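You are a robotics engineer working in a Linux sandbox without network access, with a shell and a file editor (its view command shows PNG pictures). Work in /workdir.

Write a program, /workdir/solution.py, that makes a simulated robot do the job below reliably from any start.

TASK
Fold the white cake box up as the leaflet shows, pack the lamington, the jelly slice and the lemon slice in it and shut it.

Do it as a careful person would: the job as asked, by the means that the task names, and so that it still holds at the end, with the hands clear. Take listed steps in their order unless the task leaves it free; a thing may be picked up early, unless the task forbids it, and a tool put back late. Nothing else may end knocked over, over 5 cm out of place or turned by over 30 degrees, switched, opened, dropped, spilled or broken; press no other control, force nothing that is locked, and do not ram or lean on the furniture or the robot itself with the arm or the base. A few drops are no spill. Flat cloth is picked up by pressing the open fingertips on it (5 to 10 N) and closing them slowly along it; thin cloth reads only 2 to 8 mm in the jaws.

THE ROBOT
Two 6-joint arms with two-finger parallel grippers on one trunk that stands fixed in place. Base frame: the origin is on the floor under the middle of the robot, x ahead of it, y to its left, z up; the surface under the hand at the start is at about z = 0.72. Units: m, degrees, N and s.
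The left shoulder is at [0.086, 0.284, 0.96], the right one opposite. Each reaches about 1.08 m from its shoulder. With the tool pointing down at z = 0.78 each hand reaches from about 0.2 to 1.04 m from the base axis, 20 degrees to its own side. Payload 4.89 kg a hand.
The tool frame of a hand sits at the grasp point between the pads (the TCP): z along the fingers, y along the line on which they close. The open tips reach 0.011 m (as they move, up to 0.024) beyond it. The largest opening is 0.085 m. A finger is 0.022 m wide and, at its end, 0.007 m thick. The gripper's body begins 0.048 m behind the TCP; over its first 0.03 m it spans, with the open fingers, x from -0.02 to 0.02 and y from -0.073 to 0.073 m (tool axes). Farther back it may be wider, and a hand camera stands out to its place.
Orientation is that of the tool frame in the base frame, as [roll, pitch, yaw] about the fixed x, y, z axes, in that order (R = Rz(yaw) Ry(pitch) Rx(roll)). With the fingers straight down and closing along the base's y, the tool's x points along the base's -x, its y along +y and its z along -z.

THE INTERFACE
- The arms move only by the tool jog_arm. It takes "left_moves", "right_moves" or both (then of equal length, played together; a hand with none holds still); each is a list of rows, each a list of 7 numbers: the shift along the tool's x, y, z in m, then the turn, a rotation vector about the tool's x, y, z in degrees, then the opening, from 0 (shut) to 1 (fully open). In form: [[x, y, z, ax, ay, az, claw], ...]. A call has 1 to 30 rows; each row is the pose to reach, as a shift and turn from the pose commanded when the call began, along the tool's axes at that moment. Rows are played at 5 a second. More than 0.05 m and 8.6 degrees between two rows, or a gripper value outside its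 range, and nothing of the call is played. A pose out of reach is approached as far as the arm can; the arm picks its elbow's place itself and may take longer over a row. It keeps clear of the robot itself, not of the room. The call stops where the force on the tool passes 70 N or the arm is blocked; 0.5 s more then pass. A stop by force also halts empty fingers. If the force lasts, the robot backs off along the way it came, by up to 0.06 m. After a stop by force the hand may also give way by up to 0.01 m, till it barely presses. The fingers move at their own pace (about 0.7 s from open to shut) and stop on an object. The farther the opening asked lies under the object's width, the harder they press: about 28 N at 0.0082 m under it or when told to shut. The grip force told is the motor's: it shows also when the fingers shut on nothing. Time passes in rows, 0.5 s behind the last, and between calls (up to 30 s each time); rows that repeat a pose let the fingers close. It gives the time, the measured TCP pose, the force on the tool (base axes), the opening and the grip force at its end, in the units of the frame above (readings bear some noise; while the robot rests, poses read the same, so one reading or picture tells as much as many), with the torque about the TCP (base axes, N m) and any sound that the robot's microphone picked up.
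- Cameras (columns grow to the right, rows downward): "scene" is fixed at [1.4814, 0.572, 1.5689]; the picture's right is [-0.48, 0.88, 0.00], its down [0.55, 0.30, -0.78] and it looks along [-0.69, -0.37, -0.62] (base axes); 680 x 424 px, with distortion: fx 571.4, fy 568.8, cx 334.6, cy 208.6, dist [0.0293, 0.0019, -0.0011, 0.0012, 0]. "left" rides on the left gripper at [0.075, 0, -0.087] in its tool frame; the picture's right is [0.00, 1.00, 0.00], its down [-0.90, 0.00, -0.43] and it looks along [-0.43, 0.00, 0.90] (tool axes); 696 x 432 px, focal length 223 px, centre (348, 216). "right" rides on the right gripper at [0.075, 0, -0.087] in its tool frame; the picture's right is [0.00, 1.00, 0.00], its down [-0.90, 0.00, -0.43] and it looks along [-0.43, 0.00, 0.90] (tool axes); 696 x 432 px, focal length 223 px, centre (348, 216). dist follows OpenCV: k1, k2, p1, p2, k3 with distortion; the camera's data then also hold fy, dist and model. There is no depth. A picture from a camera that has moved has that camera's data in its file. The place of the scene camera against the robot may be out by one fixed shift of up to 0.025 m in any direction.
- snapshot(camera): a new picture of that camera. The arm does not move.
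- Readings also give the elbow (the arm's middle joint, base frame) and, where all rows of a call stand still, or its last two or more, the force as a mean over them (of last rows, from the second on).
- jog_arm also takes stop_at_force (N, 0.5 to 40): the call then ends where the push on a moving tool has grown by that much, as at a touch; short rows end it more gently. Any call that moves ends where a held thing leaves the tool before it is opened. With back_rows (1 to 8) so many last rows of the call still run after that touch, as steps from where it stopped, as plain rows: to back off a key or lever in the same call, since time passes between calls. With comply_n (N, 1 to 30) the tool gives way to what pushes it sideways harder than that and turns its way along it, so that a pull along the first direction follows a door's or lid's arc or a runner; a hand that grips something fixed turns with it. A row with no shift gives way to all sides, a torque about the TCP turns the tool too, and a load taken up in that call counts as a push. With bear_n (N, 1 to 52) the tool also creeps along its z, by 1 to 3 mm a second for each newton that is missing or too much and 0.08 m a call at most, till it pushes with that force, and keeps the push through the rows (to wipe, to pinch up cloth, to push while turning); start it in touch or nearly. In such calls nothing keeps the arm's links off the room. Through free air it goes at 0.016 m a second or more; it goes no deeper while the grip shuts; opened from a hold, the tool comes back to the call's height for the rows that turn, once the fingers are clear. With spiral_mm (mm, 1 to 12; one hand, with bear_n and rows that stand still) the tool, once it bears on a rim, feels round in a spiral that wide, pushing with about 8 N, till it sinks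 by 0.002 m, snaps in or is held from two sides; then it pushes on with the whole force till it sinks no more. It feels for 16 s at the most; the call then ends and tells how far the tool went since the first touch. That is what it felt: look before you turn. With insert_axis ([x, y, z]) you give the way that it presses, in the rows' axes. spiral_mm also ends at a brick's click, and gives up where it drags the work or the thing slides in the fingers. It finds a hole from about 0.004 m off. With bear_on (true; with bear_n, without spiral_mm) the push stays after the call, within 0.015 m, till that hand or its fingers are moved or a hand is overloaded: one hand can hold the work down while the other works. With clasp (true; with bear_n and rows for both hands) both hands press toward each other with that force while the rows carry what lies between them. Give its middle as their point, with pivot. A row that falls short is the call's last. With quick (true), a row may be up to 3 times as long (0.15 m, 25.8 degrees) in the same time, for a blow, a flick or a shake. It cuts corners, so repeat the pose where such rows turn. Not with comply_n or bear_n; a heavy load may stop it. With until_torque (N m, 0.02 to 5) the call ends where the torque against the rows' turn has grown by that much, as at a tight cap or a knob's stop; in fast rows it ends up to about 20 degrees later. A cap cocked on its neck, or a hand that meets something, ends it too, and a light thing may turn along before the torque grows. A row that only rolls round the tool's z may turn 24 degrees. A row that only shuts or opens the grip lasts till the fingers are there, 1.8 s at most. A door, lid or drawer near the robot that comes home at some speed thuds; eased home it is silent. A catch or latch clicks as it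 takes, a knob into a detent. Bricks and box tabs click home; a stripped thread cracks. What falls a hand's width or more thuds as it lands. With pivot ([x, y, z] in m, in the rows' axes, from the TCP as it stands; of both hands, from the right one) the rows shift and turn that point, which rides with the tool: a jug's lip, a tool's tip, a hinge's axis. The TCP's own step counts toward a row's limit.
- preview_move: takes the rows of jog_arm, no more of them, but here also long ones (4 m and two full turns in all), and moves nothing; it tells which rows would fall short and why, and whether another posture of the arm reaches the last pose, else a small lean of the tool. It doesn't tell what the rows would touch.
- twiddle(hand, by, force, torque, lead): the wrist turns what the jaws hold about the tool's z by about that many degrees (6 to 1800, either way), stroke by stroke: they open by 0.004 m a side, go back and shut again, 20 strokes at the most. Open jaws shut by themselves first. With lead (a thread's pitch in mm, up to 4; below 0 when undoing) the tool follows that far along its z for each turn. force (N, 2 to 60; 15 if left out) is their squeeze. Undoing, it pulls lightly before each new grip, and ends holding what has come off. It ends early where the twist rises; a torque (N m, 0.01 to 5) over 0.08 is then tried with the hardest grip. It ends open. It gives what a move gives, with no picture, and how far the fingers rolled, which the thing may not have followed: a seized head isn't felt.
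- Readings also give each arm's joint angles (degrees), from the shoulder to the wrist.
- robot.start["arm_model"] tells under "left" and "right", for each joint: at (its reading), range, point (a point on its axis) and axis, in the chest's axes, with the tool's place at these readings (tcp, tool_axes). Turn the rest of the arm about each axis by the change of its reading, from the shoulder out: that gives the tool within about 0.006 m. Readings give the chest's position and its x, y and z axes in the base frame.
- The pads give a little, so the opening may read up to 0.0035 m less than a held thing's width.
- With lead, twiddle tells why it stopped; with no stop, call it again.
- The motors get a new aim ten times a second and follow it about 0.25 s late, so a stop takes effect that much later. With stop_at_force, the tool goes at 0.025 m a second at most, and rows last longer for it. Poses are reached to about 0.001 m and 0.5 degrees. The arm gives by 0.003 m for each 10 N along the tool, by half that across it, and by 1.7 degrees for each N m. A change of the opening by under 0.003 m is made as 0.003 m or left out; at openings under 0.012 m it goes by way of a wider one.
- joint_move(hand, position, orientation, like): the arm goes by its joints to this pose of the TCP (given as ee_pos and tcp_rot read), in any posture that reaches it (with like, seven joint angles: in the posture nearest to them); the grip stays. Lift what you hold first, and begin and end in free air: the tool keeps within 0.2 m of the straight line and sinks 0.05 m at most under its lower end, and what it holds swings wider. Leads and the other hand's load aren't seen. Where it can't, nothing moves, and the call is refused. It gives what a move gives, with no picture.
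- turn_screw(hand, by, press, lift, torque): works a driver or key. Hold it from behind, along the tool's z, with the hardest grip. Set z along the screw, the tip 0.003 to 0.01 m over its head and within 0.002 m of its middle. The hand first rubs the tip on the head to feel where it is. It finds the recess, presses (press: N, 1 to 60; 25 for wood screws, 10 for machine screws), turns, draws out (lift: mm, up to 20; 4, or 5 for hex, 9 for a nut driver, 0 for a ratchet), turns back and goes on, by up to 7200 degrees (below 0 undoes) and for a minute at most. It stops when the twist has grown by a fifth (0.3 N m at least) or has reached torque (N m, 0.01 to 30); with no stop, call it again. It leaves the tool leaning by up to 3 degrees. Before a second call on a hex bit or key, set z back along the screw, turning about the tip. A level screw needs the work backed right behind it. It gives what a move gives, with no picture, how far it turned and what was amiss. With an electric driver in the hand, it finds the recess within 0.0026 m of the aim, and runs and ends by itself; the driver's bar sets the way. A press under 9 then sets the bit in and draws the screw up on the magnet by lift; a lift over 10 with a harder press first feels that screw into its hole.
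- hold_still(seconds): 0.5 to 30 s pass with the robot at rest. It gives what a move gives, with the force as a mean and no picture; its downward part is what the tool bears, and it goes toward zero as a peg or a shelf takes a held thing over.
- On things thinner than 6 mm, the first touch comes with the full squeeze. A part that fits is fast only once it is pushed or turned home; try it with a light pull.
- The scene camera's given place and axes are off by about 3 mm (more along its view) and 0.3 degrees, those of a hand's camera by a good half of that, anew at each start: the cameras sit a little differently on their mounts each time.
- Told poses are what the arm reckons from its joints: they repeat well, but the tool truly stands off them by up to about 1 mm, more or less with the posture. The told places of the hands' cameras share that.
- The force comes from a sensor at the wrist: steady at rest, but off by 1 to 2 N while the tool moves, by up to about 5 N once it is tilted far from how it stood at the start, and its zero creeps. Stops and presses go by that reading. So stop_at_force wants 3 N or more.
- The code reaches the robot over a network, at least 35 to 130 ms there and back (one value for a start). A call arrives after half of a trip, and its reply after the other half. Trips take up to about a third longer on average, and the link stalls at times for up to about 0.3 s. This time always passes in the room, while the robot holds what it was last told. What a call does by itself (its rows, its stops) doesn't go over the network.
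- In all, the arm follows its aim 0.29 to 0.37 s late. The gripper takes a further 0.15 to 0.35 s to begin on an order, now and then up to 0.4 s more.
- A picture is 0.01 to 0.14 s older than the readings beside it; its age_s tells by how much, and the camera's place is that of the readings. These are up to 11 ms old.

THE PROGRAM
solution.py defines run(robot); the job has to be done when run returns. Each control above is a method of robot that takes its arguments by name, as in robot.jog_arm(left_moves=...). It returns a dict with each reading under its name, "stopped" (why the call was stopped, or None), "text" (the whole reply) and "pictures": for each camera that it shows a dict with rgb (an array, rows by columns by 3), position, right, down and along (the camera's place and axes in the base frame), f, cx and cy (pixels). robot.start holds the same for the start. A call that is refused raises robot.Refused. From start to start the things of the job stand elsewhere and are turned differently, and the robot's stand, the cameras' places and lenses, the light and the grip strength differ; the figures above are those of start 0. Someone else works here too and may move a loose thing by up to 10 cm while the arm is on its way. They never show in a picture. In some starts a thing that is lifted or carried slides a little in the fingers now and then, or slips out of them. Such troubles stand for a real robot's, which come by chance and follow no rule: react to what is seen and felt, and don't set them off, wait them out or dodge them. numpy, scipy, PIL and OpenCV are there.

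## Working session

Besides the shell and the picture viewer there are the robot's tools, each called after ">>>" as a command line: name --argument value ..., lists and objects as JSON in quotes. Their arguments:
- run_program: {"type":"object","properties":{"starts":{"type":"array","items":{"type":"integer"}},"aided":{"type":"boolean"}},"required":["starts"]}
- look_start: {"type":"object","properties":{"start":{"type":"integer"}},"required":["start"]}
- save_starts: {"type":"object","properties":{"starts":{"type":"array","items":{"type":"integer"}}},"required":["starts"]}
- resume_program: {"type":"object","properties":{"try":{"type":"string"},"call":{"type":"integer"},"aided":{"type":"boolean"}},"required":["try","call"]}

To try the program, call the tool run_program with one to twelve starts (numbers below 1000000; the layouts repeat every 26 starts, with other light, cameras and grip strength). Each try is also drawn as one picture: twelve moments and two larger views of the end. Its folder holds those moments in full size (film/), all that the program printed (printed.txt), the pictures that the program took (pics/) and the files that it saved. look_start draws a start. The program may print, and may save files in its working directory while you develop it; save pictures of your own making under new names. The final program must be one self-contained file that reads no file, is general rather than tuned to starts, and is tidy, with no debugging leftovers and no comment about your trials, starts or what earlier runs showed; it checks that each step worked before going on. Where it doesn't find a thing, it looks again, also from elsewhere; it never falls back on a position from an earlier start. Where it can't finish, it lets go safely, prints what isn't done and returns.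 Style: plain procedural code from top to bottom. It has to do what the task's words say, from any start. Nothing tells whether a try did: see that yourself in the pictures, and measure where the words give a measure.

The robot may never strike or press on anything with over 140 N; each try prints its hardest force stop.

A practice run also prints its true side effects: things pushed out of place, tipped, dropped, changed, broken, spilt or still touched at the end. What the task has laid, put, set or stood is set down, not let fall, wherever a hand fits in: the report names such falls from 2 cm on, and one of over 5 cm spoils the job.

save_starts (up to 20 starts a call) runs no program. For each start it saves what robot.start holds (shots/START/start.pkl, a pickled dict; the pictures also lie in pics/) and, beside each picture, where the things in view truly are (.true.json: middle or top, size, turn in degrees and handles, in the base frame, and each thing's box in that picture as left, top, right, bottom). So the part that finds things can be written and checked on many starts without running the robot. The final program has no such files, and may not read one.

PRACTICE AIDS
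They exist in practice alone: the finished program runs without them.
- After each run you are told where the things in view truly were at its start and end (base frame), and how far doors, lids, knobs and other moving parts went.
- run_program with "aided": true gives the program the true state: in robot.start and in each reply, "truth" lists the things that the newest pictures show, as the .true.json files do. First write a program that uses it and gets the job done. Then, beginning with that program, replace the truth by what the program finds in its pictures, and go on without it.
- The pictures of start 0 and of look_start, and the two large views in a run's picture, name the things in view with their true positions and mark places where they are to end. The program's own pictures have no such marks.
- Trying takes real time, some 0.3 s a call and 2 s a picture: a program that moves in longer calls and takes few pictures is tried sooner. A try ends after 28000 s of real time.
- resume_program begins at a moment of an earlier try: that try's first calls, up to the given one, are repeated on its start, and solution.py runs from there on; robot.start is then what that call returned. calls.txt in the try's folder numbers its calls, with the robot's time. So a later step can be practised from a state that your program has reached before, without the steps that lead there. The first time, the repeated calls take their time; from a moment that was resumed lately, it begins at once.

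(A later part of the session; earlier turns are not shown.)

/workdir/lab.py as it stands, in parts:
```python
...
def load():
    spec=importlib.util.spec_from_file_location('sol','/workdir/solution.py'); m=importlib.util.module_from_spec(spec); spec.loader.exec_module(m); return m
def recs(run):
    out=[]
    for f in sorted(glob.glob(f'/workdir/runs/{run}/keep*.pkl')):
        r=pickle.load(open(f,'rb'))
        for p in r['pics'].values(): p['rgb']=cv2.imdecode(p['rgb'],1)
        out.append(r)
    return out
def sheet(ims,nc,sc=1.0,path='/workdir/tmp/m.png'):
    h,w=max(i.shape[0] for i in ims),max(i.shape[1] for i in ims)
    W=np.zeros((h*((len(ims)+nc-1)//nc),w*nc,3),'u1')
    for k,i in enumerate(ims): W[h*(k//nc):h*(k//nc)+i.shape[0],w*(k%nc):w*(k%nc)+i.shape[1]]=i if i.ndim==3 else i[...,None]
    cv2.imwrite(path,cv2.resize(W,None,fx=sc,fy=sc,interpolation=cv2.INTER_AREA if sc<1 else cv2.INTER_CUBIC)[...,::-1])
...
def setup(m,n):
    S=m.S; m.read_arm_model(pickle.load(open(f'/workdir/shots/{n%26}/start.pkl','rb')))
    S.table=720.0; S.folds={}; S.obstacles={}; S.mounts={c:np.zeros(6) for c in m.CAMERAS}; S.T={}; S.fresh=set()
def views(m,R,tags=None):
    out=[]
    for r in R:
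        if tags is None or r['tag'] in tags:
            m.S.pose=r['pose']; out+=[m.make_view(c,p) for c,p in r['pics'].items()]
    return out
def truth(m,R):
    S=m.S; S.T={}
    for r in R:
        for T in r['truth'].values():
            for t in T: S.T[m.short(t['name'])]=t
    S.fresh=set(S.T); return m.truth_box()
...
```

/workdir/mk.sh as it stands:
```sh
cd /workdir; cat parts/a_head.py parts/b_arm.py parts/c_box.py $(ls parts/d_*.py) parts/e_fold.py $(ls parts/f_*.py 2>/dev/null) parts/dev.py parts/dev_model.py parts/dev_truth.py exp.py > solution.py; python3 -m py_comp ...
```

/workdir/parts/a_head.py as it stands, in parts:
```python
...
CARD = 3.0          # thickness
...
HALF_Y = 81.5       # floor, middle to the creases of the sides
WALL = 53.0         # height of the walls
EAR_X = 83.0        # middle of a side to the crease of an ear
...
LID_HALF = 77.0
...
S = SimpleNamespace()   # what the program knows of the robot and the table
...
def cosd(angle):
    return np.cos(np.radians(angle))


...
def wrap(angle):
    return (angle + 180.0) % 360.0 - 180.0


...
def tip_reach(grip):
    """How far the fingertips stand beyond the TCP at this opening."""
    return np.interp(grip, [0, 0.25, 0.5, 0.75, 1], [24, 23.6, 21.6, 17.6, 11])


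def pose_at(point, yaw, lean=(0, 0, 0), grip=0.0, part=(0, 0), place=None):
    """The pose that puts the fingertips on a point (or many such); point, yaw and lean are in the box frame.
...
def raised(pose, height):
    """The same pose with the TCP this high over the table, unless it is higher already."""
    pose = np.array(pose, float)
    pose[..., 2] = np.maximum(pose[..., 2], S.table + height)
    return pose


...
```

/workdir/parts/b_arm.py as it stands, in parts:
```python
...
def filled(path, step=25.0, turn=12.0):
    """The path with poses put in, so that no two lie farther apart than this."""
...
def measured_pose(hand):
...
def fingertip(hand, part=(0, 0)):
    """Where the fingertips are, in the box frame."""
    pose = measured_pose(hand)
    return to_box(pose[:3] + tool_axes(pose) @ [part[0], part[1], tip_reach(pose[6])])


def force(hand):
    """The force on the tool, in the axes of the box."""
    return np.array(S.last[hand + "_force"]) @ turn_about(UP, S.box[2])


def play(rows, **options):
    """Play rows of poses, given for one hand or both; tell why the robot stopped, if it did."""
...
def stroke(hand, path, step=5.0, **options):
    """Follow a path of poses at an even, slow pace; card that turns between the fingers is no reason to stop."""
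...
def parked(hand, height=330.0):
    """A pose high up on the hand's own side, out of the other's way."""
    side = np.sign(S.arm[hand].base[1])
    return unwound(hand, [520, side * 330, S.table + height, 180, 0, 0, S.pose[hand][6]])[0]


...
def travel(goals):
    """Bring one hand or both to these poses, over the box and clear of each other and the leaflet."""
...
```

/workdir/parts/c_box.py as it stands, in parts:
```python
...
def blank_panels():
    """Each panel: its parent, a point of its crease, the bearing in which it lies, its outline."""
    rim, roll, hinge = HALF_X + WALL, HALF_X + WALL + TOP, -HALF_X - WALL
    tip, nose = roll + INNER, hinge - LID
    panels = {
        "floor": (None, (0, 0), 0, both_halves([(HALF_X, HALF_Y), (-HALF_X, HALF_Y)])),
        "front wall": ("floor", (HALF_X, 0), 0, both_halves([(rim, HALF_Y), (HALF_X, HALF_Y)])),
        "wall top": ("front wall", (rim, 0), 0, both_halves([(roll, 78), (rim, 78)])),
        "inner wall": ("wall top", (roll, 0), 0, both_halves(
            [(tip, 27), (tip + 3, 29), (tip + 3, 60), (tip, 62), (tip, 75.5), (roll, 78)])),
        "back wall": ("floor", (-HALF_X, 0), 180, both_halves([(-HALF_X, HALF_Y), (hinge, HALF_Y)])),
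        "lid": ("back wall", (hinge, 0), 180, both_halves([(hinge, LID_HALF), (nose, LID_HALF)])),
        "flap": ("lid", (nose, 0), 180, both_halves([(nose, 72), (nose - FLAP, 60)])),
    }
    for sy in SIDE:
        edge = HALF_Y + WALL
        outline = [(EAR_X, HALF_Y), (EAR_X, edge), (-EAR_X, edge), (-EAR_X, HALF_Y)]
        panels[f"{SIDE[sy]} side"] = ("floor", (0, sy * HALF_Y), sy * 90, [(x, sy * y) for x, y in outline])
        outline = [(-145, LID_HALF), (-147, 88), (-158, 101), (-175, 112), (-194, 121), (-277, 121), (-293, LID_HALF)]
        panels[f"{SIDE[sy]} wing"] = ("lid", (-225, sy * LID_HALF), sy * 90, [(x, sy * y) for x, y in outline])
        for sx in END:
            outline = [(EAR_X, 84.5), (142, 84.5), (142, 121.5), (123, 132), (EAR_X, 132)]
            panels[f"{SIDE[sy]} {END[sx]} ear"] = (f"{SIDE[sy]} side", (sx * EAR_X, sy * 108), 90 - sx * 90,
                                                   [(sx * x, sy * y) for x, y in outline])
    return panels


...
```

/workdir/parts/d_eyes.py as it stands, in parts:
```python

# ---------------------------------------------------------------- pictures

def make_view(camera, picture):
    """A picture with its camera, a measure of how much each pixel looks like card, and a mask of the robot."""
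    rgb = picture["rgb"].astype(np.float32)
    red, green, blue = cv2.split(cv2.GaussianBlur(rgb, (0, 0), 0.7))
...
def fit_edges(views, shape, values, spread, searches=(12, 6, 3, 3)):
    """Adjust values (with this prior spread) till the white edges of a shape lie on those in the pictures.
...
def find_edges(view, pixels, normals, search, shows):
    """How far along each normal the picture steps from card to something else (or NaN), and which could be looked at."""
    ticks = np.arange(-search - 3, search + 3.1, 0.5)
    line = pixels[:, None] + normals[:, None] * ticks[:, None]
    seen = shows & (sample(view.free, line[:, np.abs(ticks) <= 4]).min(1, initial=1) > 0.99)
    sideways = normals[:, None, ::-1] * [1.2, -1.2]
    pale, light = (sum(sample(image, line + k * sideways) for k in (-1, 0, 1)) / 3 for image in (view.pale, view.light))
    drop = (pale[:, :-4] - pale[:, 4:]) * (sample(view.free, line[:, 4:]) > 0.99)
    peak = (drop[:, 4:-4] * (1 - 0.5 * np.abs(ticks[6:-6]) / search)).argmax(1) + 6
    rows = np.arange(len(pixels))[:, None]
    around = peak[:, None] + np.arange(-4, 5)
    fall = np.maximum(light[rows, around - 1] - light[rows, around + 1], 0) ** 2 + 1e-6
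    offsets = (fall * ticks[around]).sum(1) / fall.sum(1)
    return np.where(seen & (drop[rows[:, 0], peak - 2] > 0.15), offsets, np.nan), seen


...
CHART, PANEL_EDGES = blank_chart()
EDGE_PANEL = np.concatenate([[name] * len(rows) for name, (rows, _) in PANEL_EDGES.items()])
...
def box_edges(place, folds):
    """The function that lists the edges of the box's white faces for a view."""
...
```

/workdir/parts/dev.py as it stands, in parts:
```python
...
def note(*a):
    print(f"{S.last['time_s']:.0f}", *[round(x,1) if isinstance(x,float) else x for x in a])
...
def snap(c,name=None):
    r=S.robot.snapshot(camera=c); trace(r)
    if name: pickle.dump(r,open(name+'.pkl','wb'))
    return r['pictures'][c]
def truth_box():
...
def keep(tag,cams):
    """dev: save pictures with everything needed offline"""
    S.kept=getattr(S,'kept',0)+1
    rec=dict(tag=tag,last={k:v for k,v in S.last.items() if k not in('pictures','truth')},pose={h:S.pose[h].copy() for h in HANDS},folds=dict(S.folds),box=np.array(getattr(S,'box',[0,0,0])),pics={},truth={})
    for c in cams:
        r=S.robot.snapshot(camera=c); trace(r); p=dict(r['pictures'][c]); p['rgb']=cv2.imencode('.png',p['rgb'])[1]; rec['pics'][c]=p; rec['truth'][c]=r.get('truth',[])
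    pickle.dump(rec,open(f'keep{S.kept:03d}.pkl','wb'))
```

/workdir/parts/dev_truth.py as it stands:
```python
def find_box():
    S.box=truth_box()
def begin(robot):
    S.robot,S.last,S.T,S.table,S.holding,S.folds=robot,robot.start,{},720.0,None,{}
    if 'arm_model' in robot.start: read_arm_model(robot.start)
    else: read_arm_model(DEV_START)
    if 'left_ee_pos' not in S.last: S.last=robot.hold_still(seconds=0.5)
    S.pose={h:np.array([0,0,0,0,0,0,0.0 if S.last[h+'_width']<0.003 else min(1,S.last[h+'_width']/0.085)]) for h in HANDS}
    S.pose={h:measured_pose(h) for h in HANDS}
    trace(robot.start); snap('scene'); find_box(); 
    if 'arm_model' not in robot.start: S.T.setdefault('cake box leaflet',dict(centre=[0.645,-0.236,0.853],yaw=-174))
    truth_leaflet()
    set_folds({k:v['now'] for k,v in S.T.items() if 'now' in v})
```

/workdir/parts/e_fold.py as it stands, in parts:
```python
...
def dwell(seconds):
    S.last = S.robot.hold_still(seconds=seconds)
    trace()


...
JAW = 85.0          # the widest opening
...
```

```bash
cd /workdir && cat > tmp/t4.py <<'EOF'
import sys,time; sys.path.insert(0,'/workdir')
import lab,numpy as np,cv2,pickle
m=lab.load(); S=m.S
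for n in (0,1,7,13):
    R=lab.recs(f'034_start{n}')
    for c,p in R[0]['pics'].items(): print(n,c,{k:(np.round(v,4).tolist() if not isinstance(v,str) else v) for k,v in p.items() if k not in('rgb','right','down','along','position')},p['rgb'].shape)
RES=pickle.load(open('tmp/res.pkl','rb'))
off=np.array([r[0] for r in RES]); step=np.array([r[1] for r in RES]); px=np.array([r[2] for r in RES]); nm=np.array([r[3] for r in RES])
rows=np.concatenate([r for r,_ in m.PANEL_EDGES.values()])
ok=np.isfinite(off)
q=(px-[347.5,215.5])/223; rad=(q*nm).sum(-1)*223
A=np.stack([np.ones_like(off),step,rad,rad*(q**2).sum(-1),nm[...,0],nm[...,1]],-1)[ok]
print(np.round(np.linalg.lstsq(A,off[ok],rcond=None)[0],4).tolist(), off[ok].std())
c=np.linalg.lstsq(A,off[ok],rcond=None)[0]; print((off[ok]-A@c).std())
res=np.full(off.shape,np.nan); res[ok]=off[ok]-A@c+c[1]*step[ok]
d=np.nansum(res*step,0)/np.maximum(np.nansum(step**2*ok,0),1e-9)
last=None;line=''
for k in range(len(rows)):
    if ok[:,k].sum()>10:
        key=(m.EDGE_PANEL[k],tuple(rows[k,2,:2].round(2)))
        if key!=last: line+=f"\n{key[0]} out={rows[k,2,:2].round(2).tolist()} at {rows[k,0,:2].round()}: "; last=key
        line+=f"{d[k]:.1f} "
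print(line)
EOF
python3 tmp/t4.py
```

```text
0 left {'f': 222.7, 'cx': 348.0, 'cy': 216.0, 'age_s': 0.079} (432, 696, 3)
0 right {'f': 222.7, 'cx': 348.0, 'cy': 216.0, 'age_s': 0.074} (432, 696, 3)
0 scene {'f': 571.4, 'cx': 334.6, 'cy': 208.6, 'fy': 568.8, 'dist': [0.0293, 0.0019, -0.0011, 0.0012, 0.0], 'model': 'radial', 'age_s': 0.098} (424, 680, 3)
1 left {'f': 222.7, 'cx': 348.0, 'cy': 216.0, 'age_s': 0.036} (432, 696, 3)
1 right {'f': 222.7, 'cx': 348.0, 'cy': 216.0, 'age_s': 0.039} (432, 696, 3)
1 scene {'f': 540.1, 'cx': 334.6, 'cy': 208.6, 'fy': 537.7, 'dist': [0.0293, 0.0019, -0.0011, 0.0012, 0.0], 'model': 'radial', 'age_s': 0.072} (424, 680, 3)
7 left {'f': 222.7, 'cx': 348.0, 'cy': 216.0, 'age_s': 0.044} (432, 696, 3)
7 right {'f': 222.7, 'cx': 348.0, 'cy': 216.0, 'age_s': 0.048} (432, 696, 3)
7 scene {'f': 431.5, 'cx': 334.6, 'cy': 208.6, 'fy': 429.6, 'dist': [0.0293, 0.0019, -0.0011, 0.0012, 0.0], 'model': 'radial', 'age_s': 0.073} (424, 680, 3)
13 left {'f': 222.7, 'cx': 348.0, 'cy': 216.0, 'age_s': 0.019} (432, 696, 3)
13 right {'f': 222.7, 'cx': 348.0, 'cy': 216.0, 'age_s': 0.033} (432, 696, 3)
13 scene {'f': 557.0, 'cx': 334.6, 'cy': 208.6, 'fy': 554.5, 'dist': [0.0293, 0.0019, -0.0011, 0.0012, 0.0], 'model': 'radial', 'age_s': 0.049} (424, 680, 3)
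[0.5244, -0.3185, -0.0025, 0.0011, -0.0111, -0.1721] 0.5936662491788421
0.5612537814210178

inner wall out=[1.0, -0.0] at [199.  35.]: -0.0 -0.2 -0.2 -0.1 -0.1 
inner wall out=[0.05, 1.0] at [190.  76.]: -0.4 -0.3 -0.2 -0.2 -0.2 -0.1 -0.2 
inner wall out=[0.05, -1.0] at [153. -78.]: 0.1 0.1 -0.0 -0.0 -0.1 -0.1 -0.2 
inner wall out=[1.0, -0.0] at [196. -69.]: -0.0 -0.1 -0.0 -0.0 -0.0 -0.0 -0.1 -0.1 -0.1 -0.1 -0.1 -0.1 
lid out=[0.0, 1.0] at [-296.   77.]: 0.1 
lid out=[-1.0, -0.0] at [-302.  -70.]: 0.4 
lid out=[0.0, -1.0] at [-296.  -77.]: 0.2 
flap out=[-0.27, 0.96] at [-309.   70.]: -0.4 -0.3 -0.2 -0.1 -0.0 0.0 
flap out=[-1.0, -0.0] at [-346.   53.]: -0.1 -0.1 -0.1 -0.1 -0.1 -0.1 -0.1 -0.1 -0.1 -0.1 -0.1 -0.1 -0.2 -0.1 -0.2 -0.1 -0.1 
flap out=[-0.27, -0.96] at [-339.  -62.]: 0.0 0.0 -0.1 -0.2 -0.3 -0.3 
left side out=[0.0, 1.0] at [ 76. 134.]: -0.7 -0.7 -0.7 -0.6 -0.7 -0.7 -0.7 -0.7 -0.6 -0.7 -0.7 -0.7 -0.7 -0.7 -0.7 -0.7 -0.7 -0.7 -0.7 -0.7 -0.6 -0.7 -0.7 
left wing out=[0.98, 0.18] at [-146.   82.]: -0.9 
left wing out=[0.76, 0.65] at [-151.   92.]: -1.1 -1.1 
left wing out=[0.54, 0.84] at [-164.  105.]: -0.9 -0.9 
left wing out=[0.43, 0.9] at [-180.  114.]: -0.6 -0.5 -0.3 
left wing out=[0.0, 1.0] at [-201.  121.]: 0.1 0.1 0.0 0.0 0.0 -0.0 -0.0 -0.1 -0.1 -0.1 -0.0 
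left wing out=[-0.94, 0.34] at [-279.  115.]: 0.1 0.2 0.3 0.4 0.6 0.6 
left front ear out=[1.0, -0.0] at [142.  91.]: 0.1 0.1 0.0 0.1 0.1 
left front ear out=[0.48, 0.88] at [137. 124.]: 0.1 -0.1 -0.3 
left front ear out=[0.0, 1.0] at [116. 132.]: -0.3 -0.3 -0.3 -0.3 -0.4 
left back ear out=[-0.0, -1.0] at [-90.  84.]: -0.5 -0.7 -0.6 -0.6 -0.7 -0.7 -0.6 -0.6 
left back ear out=[-1.0, 0.0] at [-142.   91.]: 0.1 0.2 0.1 0.1 0.0 
left back ear out=[-0.48, 0.88] at [-137.  124.]: 0.2 0.1 -0.1 
left back ear out=[-0.0, 1.0] at [-116.  132.]: -0.3 -0.3 -0.2 -0.3 -0.2 
right side out=[-0.0, -1.0] at [  76. -134.]: -0.8 -0.8 -0.8 -0.7 -0.7 -0.7 -0.7 -0.7 -0.7 -0.7 -0.7 -0.7 -0.7 -0.7 -0.7 -0.7 -0.7 -0.7 -0.7 -0.7 -0.7 -0.7 -0.8 
right wing out=[0.98, -0.18] at [-146.  -82.]: -0.9 
right wing out=[0.76, -0.65] at [-151.  -92.]: -1.2 -1.2 
right wing out=[0.54, -0.84] at [-164. -105.]: -1.0 -1.0 
right wing out=[0.43, -0.9] at [-180. -114.]: -0.7 -0.5 -0.4 
right wing out=[-0.0, -1.0] at [-201. -121.]: 0.1 0.1 0.1 0.1 0.1 0.1 0.1 0.1 0.1 0.1 0.1 
right wing out=[-0.94, -0.34] at [-279. -115.]: 0.0 0.2 0.3 0.5 0.6 0.6 
right front ear out=[-0.0, 1.0] at [ 90. -84.]: -0.6 -0.6 
right front ear out=[1.0, 0.0] at [142. -91.]: 0.1 0.0 0.0 0.0 0.1 
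right front ear out=[0.48, -0.88] at [ 137. -124.]: 0.1 -0.0 -0.2 
right front ear out=[-0.0, -1.0] at [ 116. -132.]: -0.3 -0.2 -0.3 -0.3 -0.3 
right back ear out=[0.0, 1.0] at [-90. -84.]: -0.4 -0.4 -0.4 -0.5 -0.4 -0.5 -0.5 -0.5 
right back ear out=[-1.0, -0.0] at [-142.  -91.]: 0.1 0.1 0.1 0.1 0.1 
right back ear out=[-0.48, -0.88] at [-137. -124.]: 0.1 -0.1 -0.1 
right back ear out=[0.0, -1.0] at [-116. -132.]: -0.2 -0.3 -0.2 -0.2 -0.3 
```

```bash
cd /workdir && python3 - <<'EOF'
import re
s=open('parts/c_box.py').read()
s=s.replace("edge = HALF_Y + WALL\n","edge = HALF_Y + WALL - 0.7\n")
s=s.replace("[(-145, LID_HALF), (-147, 88), (-158, 101), (-175, 112), (-194, 121), (-277, 121), (-293, LID_HALF)]","[(-145.5, LID_HALF), (-148, 87.5), (-158.5, 100), (-175.5, 111.3), (-194, 121), (-277, 121), (-293.8, LID_HALF)]")
s=s.replace("[(EAR_X, 84.5), (142, 84.5), (142, 121.5), (123, 132), (EAR_X, 132)]","[(EAR_X, 85), (142, 85), (142, 121.7), (123, 131.7), (EAR_X, 131.7)]")
open('parts/c_box.py','w').write(s)
s=open('parts/d_eyes.py').read()
s=s.replace("offsets = (fall * ticks[around]).sum(1) / fall.sum(1)\n","offsets = (fall * ticks[around]).sum(1) / fall.sum(1) - BLOOM\n")
s=s.replace("# ---------------------------------------------------------------- pictures\n","# ---------------------------------------------------------------- pictures\n\nBLOOM = 0.45         # pixels by which a white face seems to outgrow its edge\n\n")
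open('parts/d_eyes.py','w').write(s)
EOF
sh mk.sh; cat > tmp/t5.py <<'EOF'
import sys,time; sys.path.insert(0,'/workdir')
import lab,numpy as np,cv2,pickle
m=lab.load(); S=m.S
for n in [0,1,7,21]:
    R=lab.recs(f'034_start{n}'); lab.setup(m,n); tb=lab.truth(m,R); S.box=tb.copy()
    print('start',n)
    for r in R:
      if r['tag']=='low':
        v=lab.views(m,[r])[0]
        def shape(x):
            S.mounts[v.camera]=x; return m.box_edges(tb,{})
        vals,sd,f=m.fit_edges([v],shape,np.zeros(6),[5,5,5,1,1,1],(10,6,3,3,3)); f=f[0]
        h=v.camera; pos=1000*np.array(r['last'][h+'_ee_pos']); A=m.Rotation.from_euler('xyz',r['last'][h+'_tcp_rot'],degrees=True).as_matrix()
        print(h,np.round(vals,2).tolist(),f"sd {np.std(f.offsets[f.hit]):.2f} mean {np.mean(f.offsets[f.hit]):.2f}",'age',r['pics'][h]['age_s'],'cmd-meas',(r['pose'][h][:3]-pos).round(1),'cam in tool',((v.position-pos)@A).round(1), r['pose'][h][:6].round())
EOF
python3 tmp/t5.py
```

```text
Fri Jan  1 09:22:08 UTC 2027
start 0
left [-0.88, -1.96, -1.84, -0.06, -0.05, -0.19] sd 0.19 mean -0.02 age 0.099 cmd-meas [ 0.3 -0.4 -0.1] cam in tool [ 74.3   0.3 -86.6] [574.  98. 890.  90.   0.   0.]
left [-0.21, -1.32, -1.86, -0.1, 0.03, -0.14] sd 0.12 mean 0.03 age 0.1 cmd-meas [-0.2 -0.1  0.3] cam in tool [ 74.7  -0.8 -86.5] [584. 108. 890. 180.   0.   0.]
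left [-0.99, -0.34, -1.09, -0.04, -0.03, -0.22] sd 0.21 mean 0.01 age 0.092 cmd-meas [ 0.3 -0.4 -0.3] cam in tool [ 75.9  -0.2 -86.4] [574. 118. 890. 270.   0.   0.]
right [1.07, -0.1, 1.91, -0.0, -0.1, -0.06] sd 0.18 mean -0.01 age 0.086 cmd-meas [ 0.5 -0.4  0. ] cam in tool [ 75.6  -0.3 -86.5] [574.  98. 890.  90.   0.   0.]
right [0.14, 0.39, 1.89, 0.05, -0.07, -0.04] sd 0.13 mean 0.04 age 0.077 cmd-meas [ 0.3 -0.  -0.2] cam in tool [ 75.6   0.4 -86.5] [584. 108. 890. 180.   0.   0.]
right [0.09, -0.3, 2.0, 0.16, -0.07, -0.07] sd 0.17 mean 0.02 age 0.079 cmd-meas [-0.1 -0.1 -0.2] cam in tool [ 74.9   0.6 -86.8] [574. 118. 890. 270.   0.   0.]
start 1
left [1.33, -1.09, 3.34, -0.0, -0.36, 0.14] sd 0.13 mean 0.02 age 0.032 cmd-meas [-0.3  0.3  0.3] cam in tool [ 74.3  -0.3 -86.7] [586.  71. 890.  90.   0.   0.]
left [0.57, -0.03, 3.81, -0.14, -0.15, 0.27] sd 0.20 mean 0.02 age 0.038 cmd-meas [-0.1 -0.1  0.1] cam in tool [ 75.8  -0.7 -86.7] [596.  81. 890. 180.   0.   0.]
left [0.78, -0.55, 4.0, -0.26, -0.35, 0.19] sd 0.18 mean 0.03 age 0.04 cmd-meas [-0.4  0.3  0.5] cam in tool [ 75.6   0.3 -87. ] [586.  91. 890. 270.   0.   0.]
right [0.64, 2.67, 0.55, -0.03, -0.3, 0.04] sd 0.13 mean 0.02 age 0.048 cmd-meas [-0.2 -0.4 -0.5] cam in tool [ 76.   -0.1 -86.8] [586.  71. 890.  90.   0.   0.]
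right [-1.3, 1.72, 0.11, -0.06, -0.11, 0.11] sd 0.22 mean 0.03 age 0.04 cmd-meas [ 0.3 -0.6 -0.5] cam in tool [ 75.5   0.2 -86.6] [596.  81. 890. 180.   0.   0.]
right [1.01, 0.94, -0.11, -0.05, -0.26, 0.08] sd 0.17 mean 0.04 age 0.042 cmd-meas [ 0.  -0.7 -0.3] cam in tool [ 74.9  -0.5 -86.9] [586.  91. 890. 270.   0.   0.]
start 7
left [-0.14, 2.93, 1.64, 0.1, 0.03, -0.0] sd 0.20 mean 0.05 age 0.05 cmd-meas [-0.  -0.1  0.2] cam in tool [ 75.4  -0.8 -86.5] [694. 241. 890.  90.   0.   0.]
left [-3.05, 3.18, 1.97, -0.17, 0.17, 0.01] sd 0.27 mean 0.05 age 0.055 cmd-meas [0.2 0.2 0.3] cam in tool [ 76.    0.3 -86.6] [704. 251. 890. 180.   0.   0.]
left [-1.89, 2.0, 1.17, -0.13, -0.25, -0.09] sd 0.22 mean 0.05 age 0.047 cmd-meas [-0.  -0.4  0.1] cam in tool [ 75.4   1.3 -86.6] [694. 261. 890. 270.   0.   0.]
right [-0.49, 2.21, -0.1, 0.1, 0.1, 0.2] sd 0.19 mean 0.07 age 0.035 cmd-meas [-0.  -0.1  0. ] cam in tool [ 75.1   0.6 -86.7] [694. 241. 890.  90.  -8.  -9.]
right [-1.2, 1.08, -0.71, -0.12, 0.31, 0.25] sd 0.23 mean 0.05 age 0.041 cmd-meas [ 0.1  0.2 -0.3] cam in tool [ 74.4  -0.2 -86.7] [704. 251. 890. 180. -16. -17.]
right [0.74, 0.69, -0.94, -0.25, 0.03, 0.2] sd 0.39 mean 0.12 age 0.023 cmd-meas [-0.2 -0.3 -0.2] cam in tool [ 75.1  -0.2 -86.4] [694. 261. 890. 270. -16. -17.]
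start 21
left [-0.64, -0.33, 2.2, 0.04, -0.19, -0.01] sd 0.13 mean 0.01 age 0.042 cmd-meas [0.5 0.2 0.1] cam in tool [ 74.8   0.8 -86.7] [ 683. -217.  890.   90.   -8.    9.]
left [1.77, -1.44, 1.83, 0.01, -0.29, 0.02] sd 0.22 mean -0.02 age 0.025 cmd-meas [0.3 0.  0.1] cam in tool [ 74.3  -0.4 -86.7] [ 693. -207.  890.  180.   -8.    9.]
left [0.49, -0.87, 2.49, -0.21, -0.04, 0.11] sd 0.13 mean 0.05 age 0.024 cmd-meas [ 0.3  0.2 -0.3] cam in tool [ 75.4  -0.7 -86.3] [ 683. -197.  890.  270.   -8.    9.]
right [-0.93, 0.29, -2.92, -0.1, -0.08, 0.06] sd 0.10 mean -0.01 age 0.019 cmd-meas [0.1 0.3 0. ] cam in tool [ 75.2  -0.4 -86.8] [ 683. -217.  890.   90.    0.    0.]
right [-1.09, 0.75, -2.33, -0.17, -0.21, 0.01] sd 0.17 mean -0.01 age 0.026 cmd-meas [-0.1  0.4 -0.1] cam in tool [ 75.8   0.2 -87.1] [ 693. -207.  890.  180.    0.    0.]
right [-1.99, -0.19, -3.05, -0.24, -0.24, -0.01] sd 0.14 mean 0.06 age 0.032 cmd-meas [-0.1 -0.1 -0.5] cam in tool [ 75.    0.5 -86.9] [ 683. -197.  890.  270.    0.    0.]
```

```bash
cd /workdir && cat > tmp/t1.py <<'EOF'
import sys,time; sys.path.insert(0,'/workdir')
import lab,numpy as np
m=lab.load(); S=m.S
for tags,ts in ((('survey','parked'),8),(('survey','parked'),0.5),(('survey','parked','low'),0.5)):
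  E=[];T=[];B=[]
  for n in lab.STARTS:
    R=lab.recs(f'034_start{n}'); lab.setup(m,n); tb=lab.truth(m,R); t=time.time()
    V=lab.views(m,R,tags)
    S.box=tb+[5,-4,1]
    def shape(values):
        S.box, S.table = values[:3], values[3]
        S.mounts = dict(zip(m.CAMERAS, values[4:].reshape(3, 6)))
        return m.box_edges(S.box, S.folds)
    spread = [30, 30, 10, ts] + [1.5, 1.5, 2, 0.15, 0.15, 0.15] * 2 + [15, 15, 15, 0.3, 0.3, 0.3]
    vals,sd,found=m.fit_edges(V, shape, [*S.box, S.table] + [0] * 18, spread, (16, 10, 6, 3, 3))
    e=lambda b:np.r_[b[:2]-tb[:2],m.wrap(b[2]-tb[2])]
    B.append(e(S.box)); T.append(S.table-720)
    for v in lab.views(m,R,('low',)):
        b,sd,f=m.fit_edges([v],lambda x:m.box_edges(x,{}),S.box,[10,10,5]); E.append(e(b))
  E=np.array(E);B=np.array(B)
  print(tags,ts,'table',np.round(T,1),'box rms',np.sqrt((B**2).mean(0)).round(2).tolist(),'low rms',np.sqrt((E**2).mean(0)).round(2).tolist(),'max',np.abs(E).max(0).round(2).tolist())
EOF
python3 tmp/t1.py
```

```text
('survey', 'parked') 8 table [3.  4.2 5.3 2.3 2.5 2.4 2.  1.7 2.6 1.2 1.9 2.8] box rms [1.07, 0.97, 0.11] low rms [1.58, 1.41, 0.19] max [6.17, 4.41, 0.58]
('survey', 'parked') 0.5 table [0.3 0.5 0.7 0.4 0.2 0.4 0.3 0.4 0.4 0.2 0.4 0.2] box rms [1.02, 0.98, 0.13] low rms [1.44, 1.41, 0.21] max [5.6, 5.05, 1.06]
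('survey', 'parked', 'low') 0.5 table [ 0.2  0.5  0.5  0.9  0.5  0.6 -1.7 -0.1 -1.2 -0.1  0.7  0.2] box rms [0.8, 0.76, 0.12] low rms [0.9, 0.94, 0.13] max [2.78, 2.6, 0.32]
```

```bash
cd /workdir && cp exp.py tmp/exp_survey.py && cat > exp.py <<'EOF'
def cake_truth(n):
    t=S.T[n]; return np.r_[1000*np.array(t['centre']),t['yaw']]
def run(robot):
    begin(robot)
    hand='left'
    for grip,push,moves in ((1.0,12,[(40,0,0),(0,40,0),(0,0,15),(-40,-40,-15)]),(1.0,25,[(0,0,20),(0,0,-20)]),(0.0,12,[(30,30,0),(0,0,15)])):
        pose=pose_at([0,0,CARD],180-S.box[2],grip=grip)
        travel({hand:pose+[0,0,20,0,0,0,0]})
        stroke(hand,[pose+[0,0,5,0,0,0,0]]); stroke(hand,[pose-[0,0,6,0,0,0,0]],step=2.0,stop_at_force=4)
        note('touch',fingertip(hand),force(hand))
        for dx,dy,dyaw in moves:
            b0=truth_box(); p0=S.pose[hand].copy()
            rows=filled([p0,p0+[dx,dy,0,dyaw,0,0,0]],8,3)
            play({hand:[p0]*3+list(rows)},bear_n=push)
            snap('scene')
            note('drag',grip,push,(dx,dy,dyaw),'box moved',truth_box()-b0,'hand',(S.pose[hand]-p0)[:4],force(hand),S.last[hand+'_moment'],S.last[hand+'_width'])
        stroke(hand,[raised(S.pose[hand],60)],step=10); S.pose[hand]=measured_pose(hand); snap(hand); find_box()
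    travel({hand:parked(hand)})
    hand='right'
    for name,gaps_ in (('lemon slice',(38,35)),('jelly slice',(36,33)),('lamington',(40,37,34,31,28))):
        c=cake_truth(name); yaw=c[3]+180*(cosd(c[3])>0)
        at=lambda z,gap:np.array([c[0],c[1],S.table+z+tip_reach(38/JAW),yaw,0,0,gap/JAW])
        travel({hand:at(70,54)}); keep('cake above',[hand])
        stroke(hand,[at(15,54)],step=10)
        for g in gaps_:
            play({hand:[at(15,g)]*4})
            note(name,g,'width',S.last[hand+'_width']*1000,'grip',S.last[hand+'_gripper_force'],force(hand))
            st=play({hand:[at(z,g) for z in (17,21,27,35,45,55,60,60)]}); r=snap(hand)
            note('   lifted',st,cake_truth(name)-c,S.last[hand+'_width']*1000,S.last[hand+'_gripper_force'],force(hand))
            if g==gaps_[-1]: keep('cake held',[hand]); dwell(5); snap(hand); note('   later',cake_truth(name)-c,S.last[hand+'_width']*1000,S.last[hand+'_gripper_force'])
            stroke(hand,[at(15,g)],step=6)
        play({hand:[at(15,54)]*4}); stroke(hand,[at(80,54)],step=10); snap(hand); note('   after',cake_truth(name)-c,S.T[name])
EOF
sh mk.sh
```

```text
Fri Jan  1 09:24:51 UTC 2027
```

>>> run_program --starts '[0]' --aided true

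```text
start 0: the program crashed; ended at 80 s after 55 calls; force stops 0; side effects: none; picture: runs/035_start0/film.png
truly, at the start (base frame, m): white cake box middle [0.63, 0.129, 0.721], turned 111.0 degrees; lamington middle [0.946, 0.124, 0.743], turned 146.0 degrees; white cake box inside top [0.628, 0.129, 0.723], turned 111.0 degrees; jelly slice middle [0.9, 0.065, 0.742], turned 139.0 degrees; lemon slice middle [0.854, 0.006, 0.742], turned 144.0 degrees; cake box leaflet middle [0.645, -0.236, 0.853], turned -174.0 degrees; white cake box right front ear middle [0.697, 0.27, 0.721], turned to -0.0 degrees (shut 90.0, open 0.0); white cake box right side middle [0.592, 0.231, 0.721], turned to -0.0 degrees (shut 90.0, open 0.0); white cake box left back ear middle [0.563, -0.011, 0.721], turned to 0.0 degrees (shut 90.0, open 0.0); white cake box left lid wing middle [0.454, -0.041, 0.721], turned to 0.0 degrees (shut 90.0, open 0.0); white cake box right back ear middle [0.487, 0.191, 0.721], turned to 0.0 degrees (shut 90.0, open 0.0); white cake box left side middle [0.668, 0.028, 0.721], turned to -0.0 degrees (shut 90.0, open 0.0); white cake box lid middle [0.423, 0.051, 0.721], turned to 0.0 degrees (shut 90.0, open 0.0); white cake box front wall middle [0.736, 0.169, 0.721], turned to -0.0 degrees (shut 90.0, open 0.0); white cake box back wall middle [0.524, 0.089, 0.721], turned to -0.0 degrees (shut 90.0, open 0.0); white cake box wall top middle [0.764, 0.18, 0.721], turned to -0.0 degrees (shut 90.0, open 0.0)
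truly, at the end (base frame, m): white cake box middle [0.66, 0.15, 0.722], turned 108.0 degrees; lamington middle [0.947, 0.124, 0.743], turned 147.0 degrees; white cake box inside top [0.658, 0.15, 0.723], turned 108.0 degrees; jelly slice middle [0.902, 0.064, 0.742], turned 140.0 degrees; lemon slice middle [0.857, 0.005, 0.742], turned 145.0 degrees; small serving board middle [0.902, 0.064, 0.725], turned 143.0 degrees; white cake box left front ear middle [0.8, 0.082, 0.722], turned to 0.0 degrees (shut 90.0, open 0.0); white cake box left side middle [0.693, 0.047, 0.722], turned to 0.0 degrees (shut 90.0, open 0.0); white cake box inner wall middle [0.824, 0.203, 0.722], turned to -0.0 degrees (shut 90.0, open 0.0); white cake box wall top middle [0.796, 0.194, 0.722], turned to -0.0 degrees (shut 90.0, open 0.0); white cake box front wall middle [0.768, 0.185, 0.722], turned to 0.0 degrees (shut 90.0, open 0.0); white cake box left back ear middle [0.585, 0.013, 0.722], turned to 0.1 degrees (shut 90.0, open 0.0); white cake box right front ear middle [0.734, 0.288, 0.722], turned to 0.0 degrees (shut 90.0, open 0.0); cake box leaflet middle [0.645, -0.236, 0.853], turned -174.0 degrees; white cake box back wall middle [0.552, 0.116, 0.721], turned to -0.0 degrees (shut 90.0, open 0.0); white cake box right back ear middle [0.52, 0.219, 0.722], turned to 0.0 degrees (shut 90.0, open 0.0)
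truly, parts that move: white cake box right front ear turns from 90 (shut) to 0 (open) degrees: -0 at the start, -0 to -0 on the way, 0 at the end; white cake box right side turns from 90 (shut) to 0 (open) degrees: -0 at the start, -0 to -0 on the way, 0 at the end; white cake box left back ear turns from 90 (shut) to 0 (open) degrees: 0 at the start, 0 to 0.1 on the way, 0.1 at the end; white cake box left lid wing turns from 90 (shut) to 0 (open) degrees: 0 at the start, 0 to 0 on the way, 0 at the end; white cake box right back ear turns from 90 (shut) to 0 (open) degrees: 0 at the start, 0 to 0 on the way, 0 at the end; white cake box left side turns from 90 (shut) to 0 (open) degrees: -0 at the start, -0 to -0 on the way, 0 at the end; white cake box lid turns from 90 (shut) to 0 (open) degrees: 0 at the start, 0 to 0 on the way, 0 at the end; white cake box front wall turns from 90 (shut) to 0 (open) degrees: -0 at the start, -0 to -0 on the way, 0 at the end
0.8 -0. ] hand [ 1.  -1.3 -1.5 14.5] [-1.7  1.4 10.9] [-0.01, -0.04, -0.23] 0.1
17 drag 1.0 12 (-40, -40, -15) box moved [-26.6 -26.8  -4.2] hand [-38.2 -38.3   0.8 -14.5] [ 4.2  3.8 12.6] [0.22, -0.03, 0.05] 0.1
19 travel dip 0.0 3
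25 touch [0.2 0.1 2.7] [-0.1 -0.3  0.8]
28 drag 1.0 25 (0, 0, 20) box moved [ 0.  -0.2  0.2] hand [ 2.9 -0.2 -2.3 19. ] [-0.2  2.3 22.7] [0.14, 0.0, -0.52] 0.1
30 drag 1.0 25 (0, 0, -20) box moved [0. 0. 0.] hand [ -0.6  -0.7  -1.5 -18.1] [-0.6 -0.  21.4] [0.04, -0.08, 0.49] 0.1
   >> ['stopped in row 4 (left hand): the held thing left the tool; the commanded pose is now the measured one']
33 travel dip 0.0 3
39 touch [-0.3 -0.4  3.2] [-0.6  0.2  1. ]
42 drag 0.0 12 (30, 30, 0) box moved [24.6 22.   0.5] hand [29.9 28.9 -0.4  0. ] [-4.9 -0.8 11. ] [-0.1, 0.03, 0.0] 0.0
44 drag 0.0 12 (0, 0, 15) box moved [0.2 0.2 0.3] hand [ 1.3  0.6 -0.1 14.7] [-1.3 -0.1 12.2] [0.01, -0.09, -0.05] 0.0
46 travel dip 0.0 3
50 travel dip 3.0 3
57 lemon slice 38 width 38.1 grip 0.8 [-0.1  0.1  0.7]
59    lifted None [0. 0. 0. 0.] 38.1 0.0 [ 0.7  0.4 -0.2]
64 lemon slice 35 width 35.6 grip 1.3 [ 0.1 -0.1  1. ]
66    lifted None [ 0.  0. 44.  0.] 35.6 1.9 [ 0.3  0.2 -0.8]
71    later [ 0.  0. 44.  0.] 35.6 1.8
78    after [0. 0. 0. 0.] {'name': 'lemon slice', 'centre': [0.857, 0.005, 0.742], 'size': [0.07, 0.038, 0.023], 'yaw': 145.0, 'tilt': 0, 'foot_top_z': [0.73, 0.753], 'time': None}
78 travel dip 2.8 3
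   >> ['right hand out of reach, approached as far as the arm can: row 4 (row 4: joint 3 at its end (1 is at the shoulder); short by 0.006 m and 0.0 degrees)']
   >> ['right hand out of reach, approached as far as the arm can: row 2 (row 2: joint 3 at its end (1 is at the shoulder); short by 0.011 m and 1.0 degrees)']
Traceback (most recent call last):
  File "solution.py", line 1210, in run
    play({hand:[at(15,g)]*4})
    ~~~~^^^^^^^^^^^^^^^^^^^^^
  File "solution.py", line 273, in play
    S.last = S.robot.jog_arm(**moves, **options)
             ~~~~~~~~~~~~~~~^^^^^^^^^^^^^^^^^^^^
Refused: row 1 steps farther than a row can; nothing moved
```

```bash
cd /workdir && head -20 runs/035_start0/printed.txt
```

```text
0 travel dip 0.0 3
6 touch [-0.6 -0.2  2.9] [-0.5  0.5  0.2]
9 drag 1.0 12 (40, 0, 0) box moved [33.2  0.6 -0.2] hand [39.7  0.8 -1.5 -0.1] [-6.   2.4 10.3] [0.1, -0.03, -0.03] 0.1
   >> ['stopped in row 9 (left hand): the held thing left the tool; the commanded pose is now the measured one']
12 drag 1.0 12 (0, 40, 0) box moved [ 1.4 26.4  0.8] hand [ 2.1 30.5  1.9  0.1] [-0.2 -0.3  2.8] [0.11, -0.03, 0.04] 0.1
14 drag 1.0 12 (0, 0, 15) box moved [-1.  -0.8 -0. ] hand [ 1.  -1.3 -1.5 14.5] [-1.7  1.4 10.9] [-0.01, -0.04, -0.23] 0.1
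17 drag 1.0 12 (-40, -40, -15) box moved [-26.6 -26.8  -4.2] hand [-38.2 -38.3   0.8 -14.5] [ 4.2  3.8 12.6] [0.22, -0.03, 0.05] 0.1
19 travel dip 0.0 3
25 touch [0.2 0.1 2.7] [-0.1 -0.3  0.8]
28 drag 1.0 25 (0, 0, 20) box moved [ 0.  -0.2  0.2] hand [ 2.9 -0.2 -2.3 19. ] [-0.2  2.3 22.7] [0.14, 0.0, -0.52] 0.1
30 drag 1.0 25 (0, 0, -20) box moved [0. 0. 0.] hand [ -0.6  -0.7  -1.5 -18.1] [-0.6 -0.  21.4] [0.04, -0.08, 0.49] 0.1
   >> ['stopped in row 4 (left hand): the held thing left the tool; the commanded pose is now the measured one']
33 travel dip 0.0 3
39 touch [-0.3 -0.4  3.2] [-0.6  0.2  1. ]
42 drag 0.0 12 (30, 30, 0) box moved [24.6 22.   0.5] hand [29.9 28.9 -0.4  0. ] [-4.9 -0.8 11. ] [-0.1, 0.03, 0.0] 0.0
44 drag 0.0 12 (0, 0, 15) box moved [0.2 0.2 0.3] hand [ 1.3  0.6 -0.1 14.7] [-1.3 -0.1 12.2] [0.01, -0.09, -0.05] 0.0
46 travel dip 0.0 3
50 travel dip 3.0 3
57 lemon slice 38 width 38.1 grip 0.8 [-0.1  0.1  0.7]
59    lifted None [0. 0. 0. 0.] 38.1 0.0 [ 0.7  0.4 -0.2]
```

```bash
cd /workdir && python3 - <<'EOF'
import lab
ims=[]
for n in (13,):
    for r in lab.recs(f'034_start{n}'):
        if r['tag'] in('survey','parked','cakes'):
            ims+=[p['rgb'] for c,p in r['pics'].items() if not (c=='scene' and r['tag']=='survey')]
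lab.sheet(ims[:12],3,0.72)
EOF
```

```text
(no output)
```

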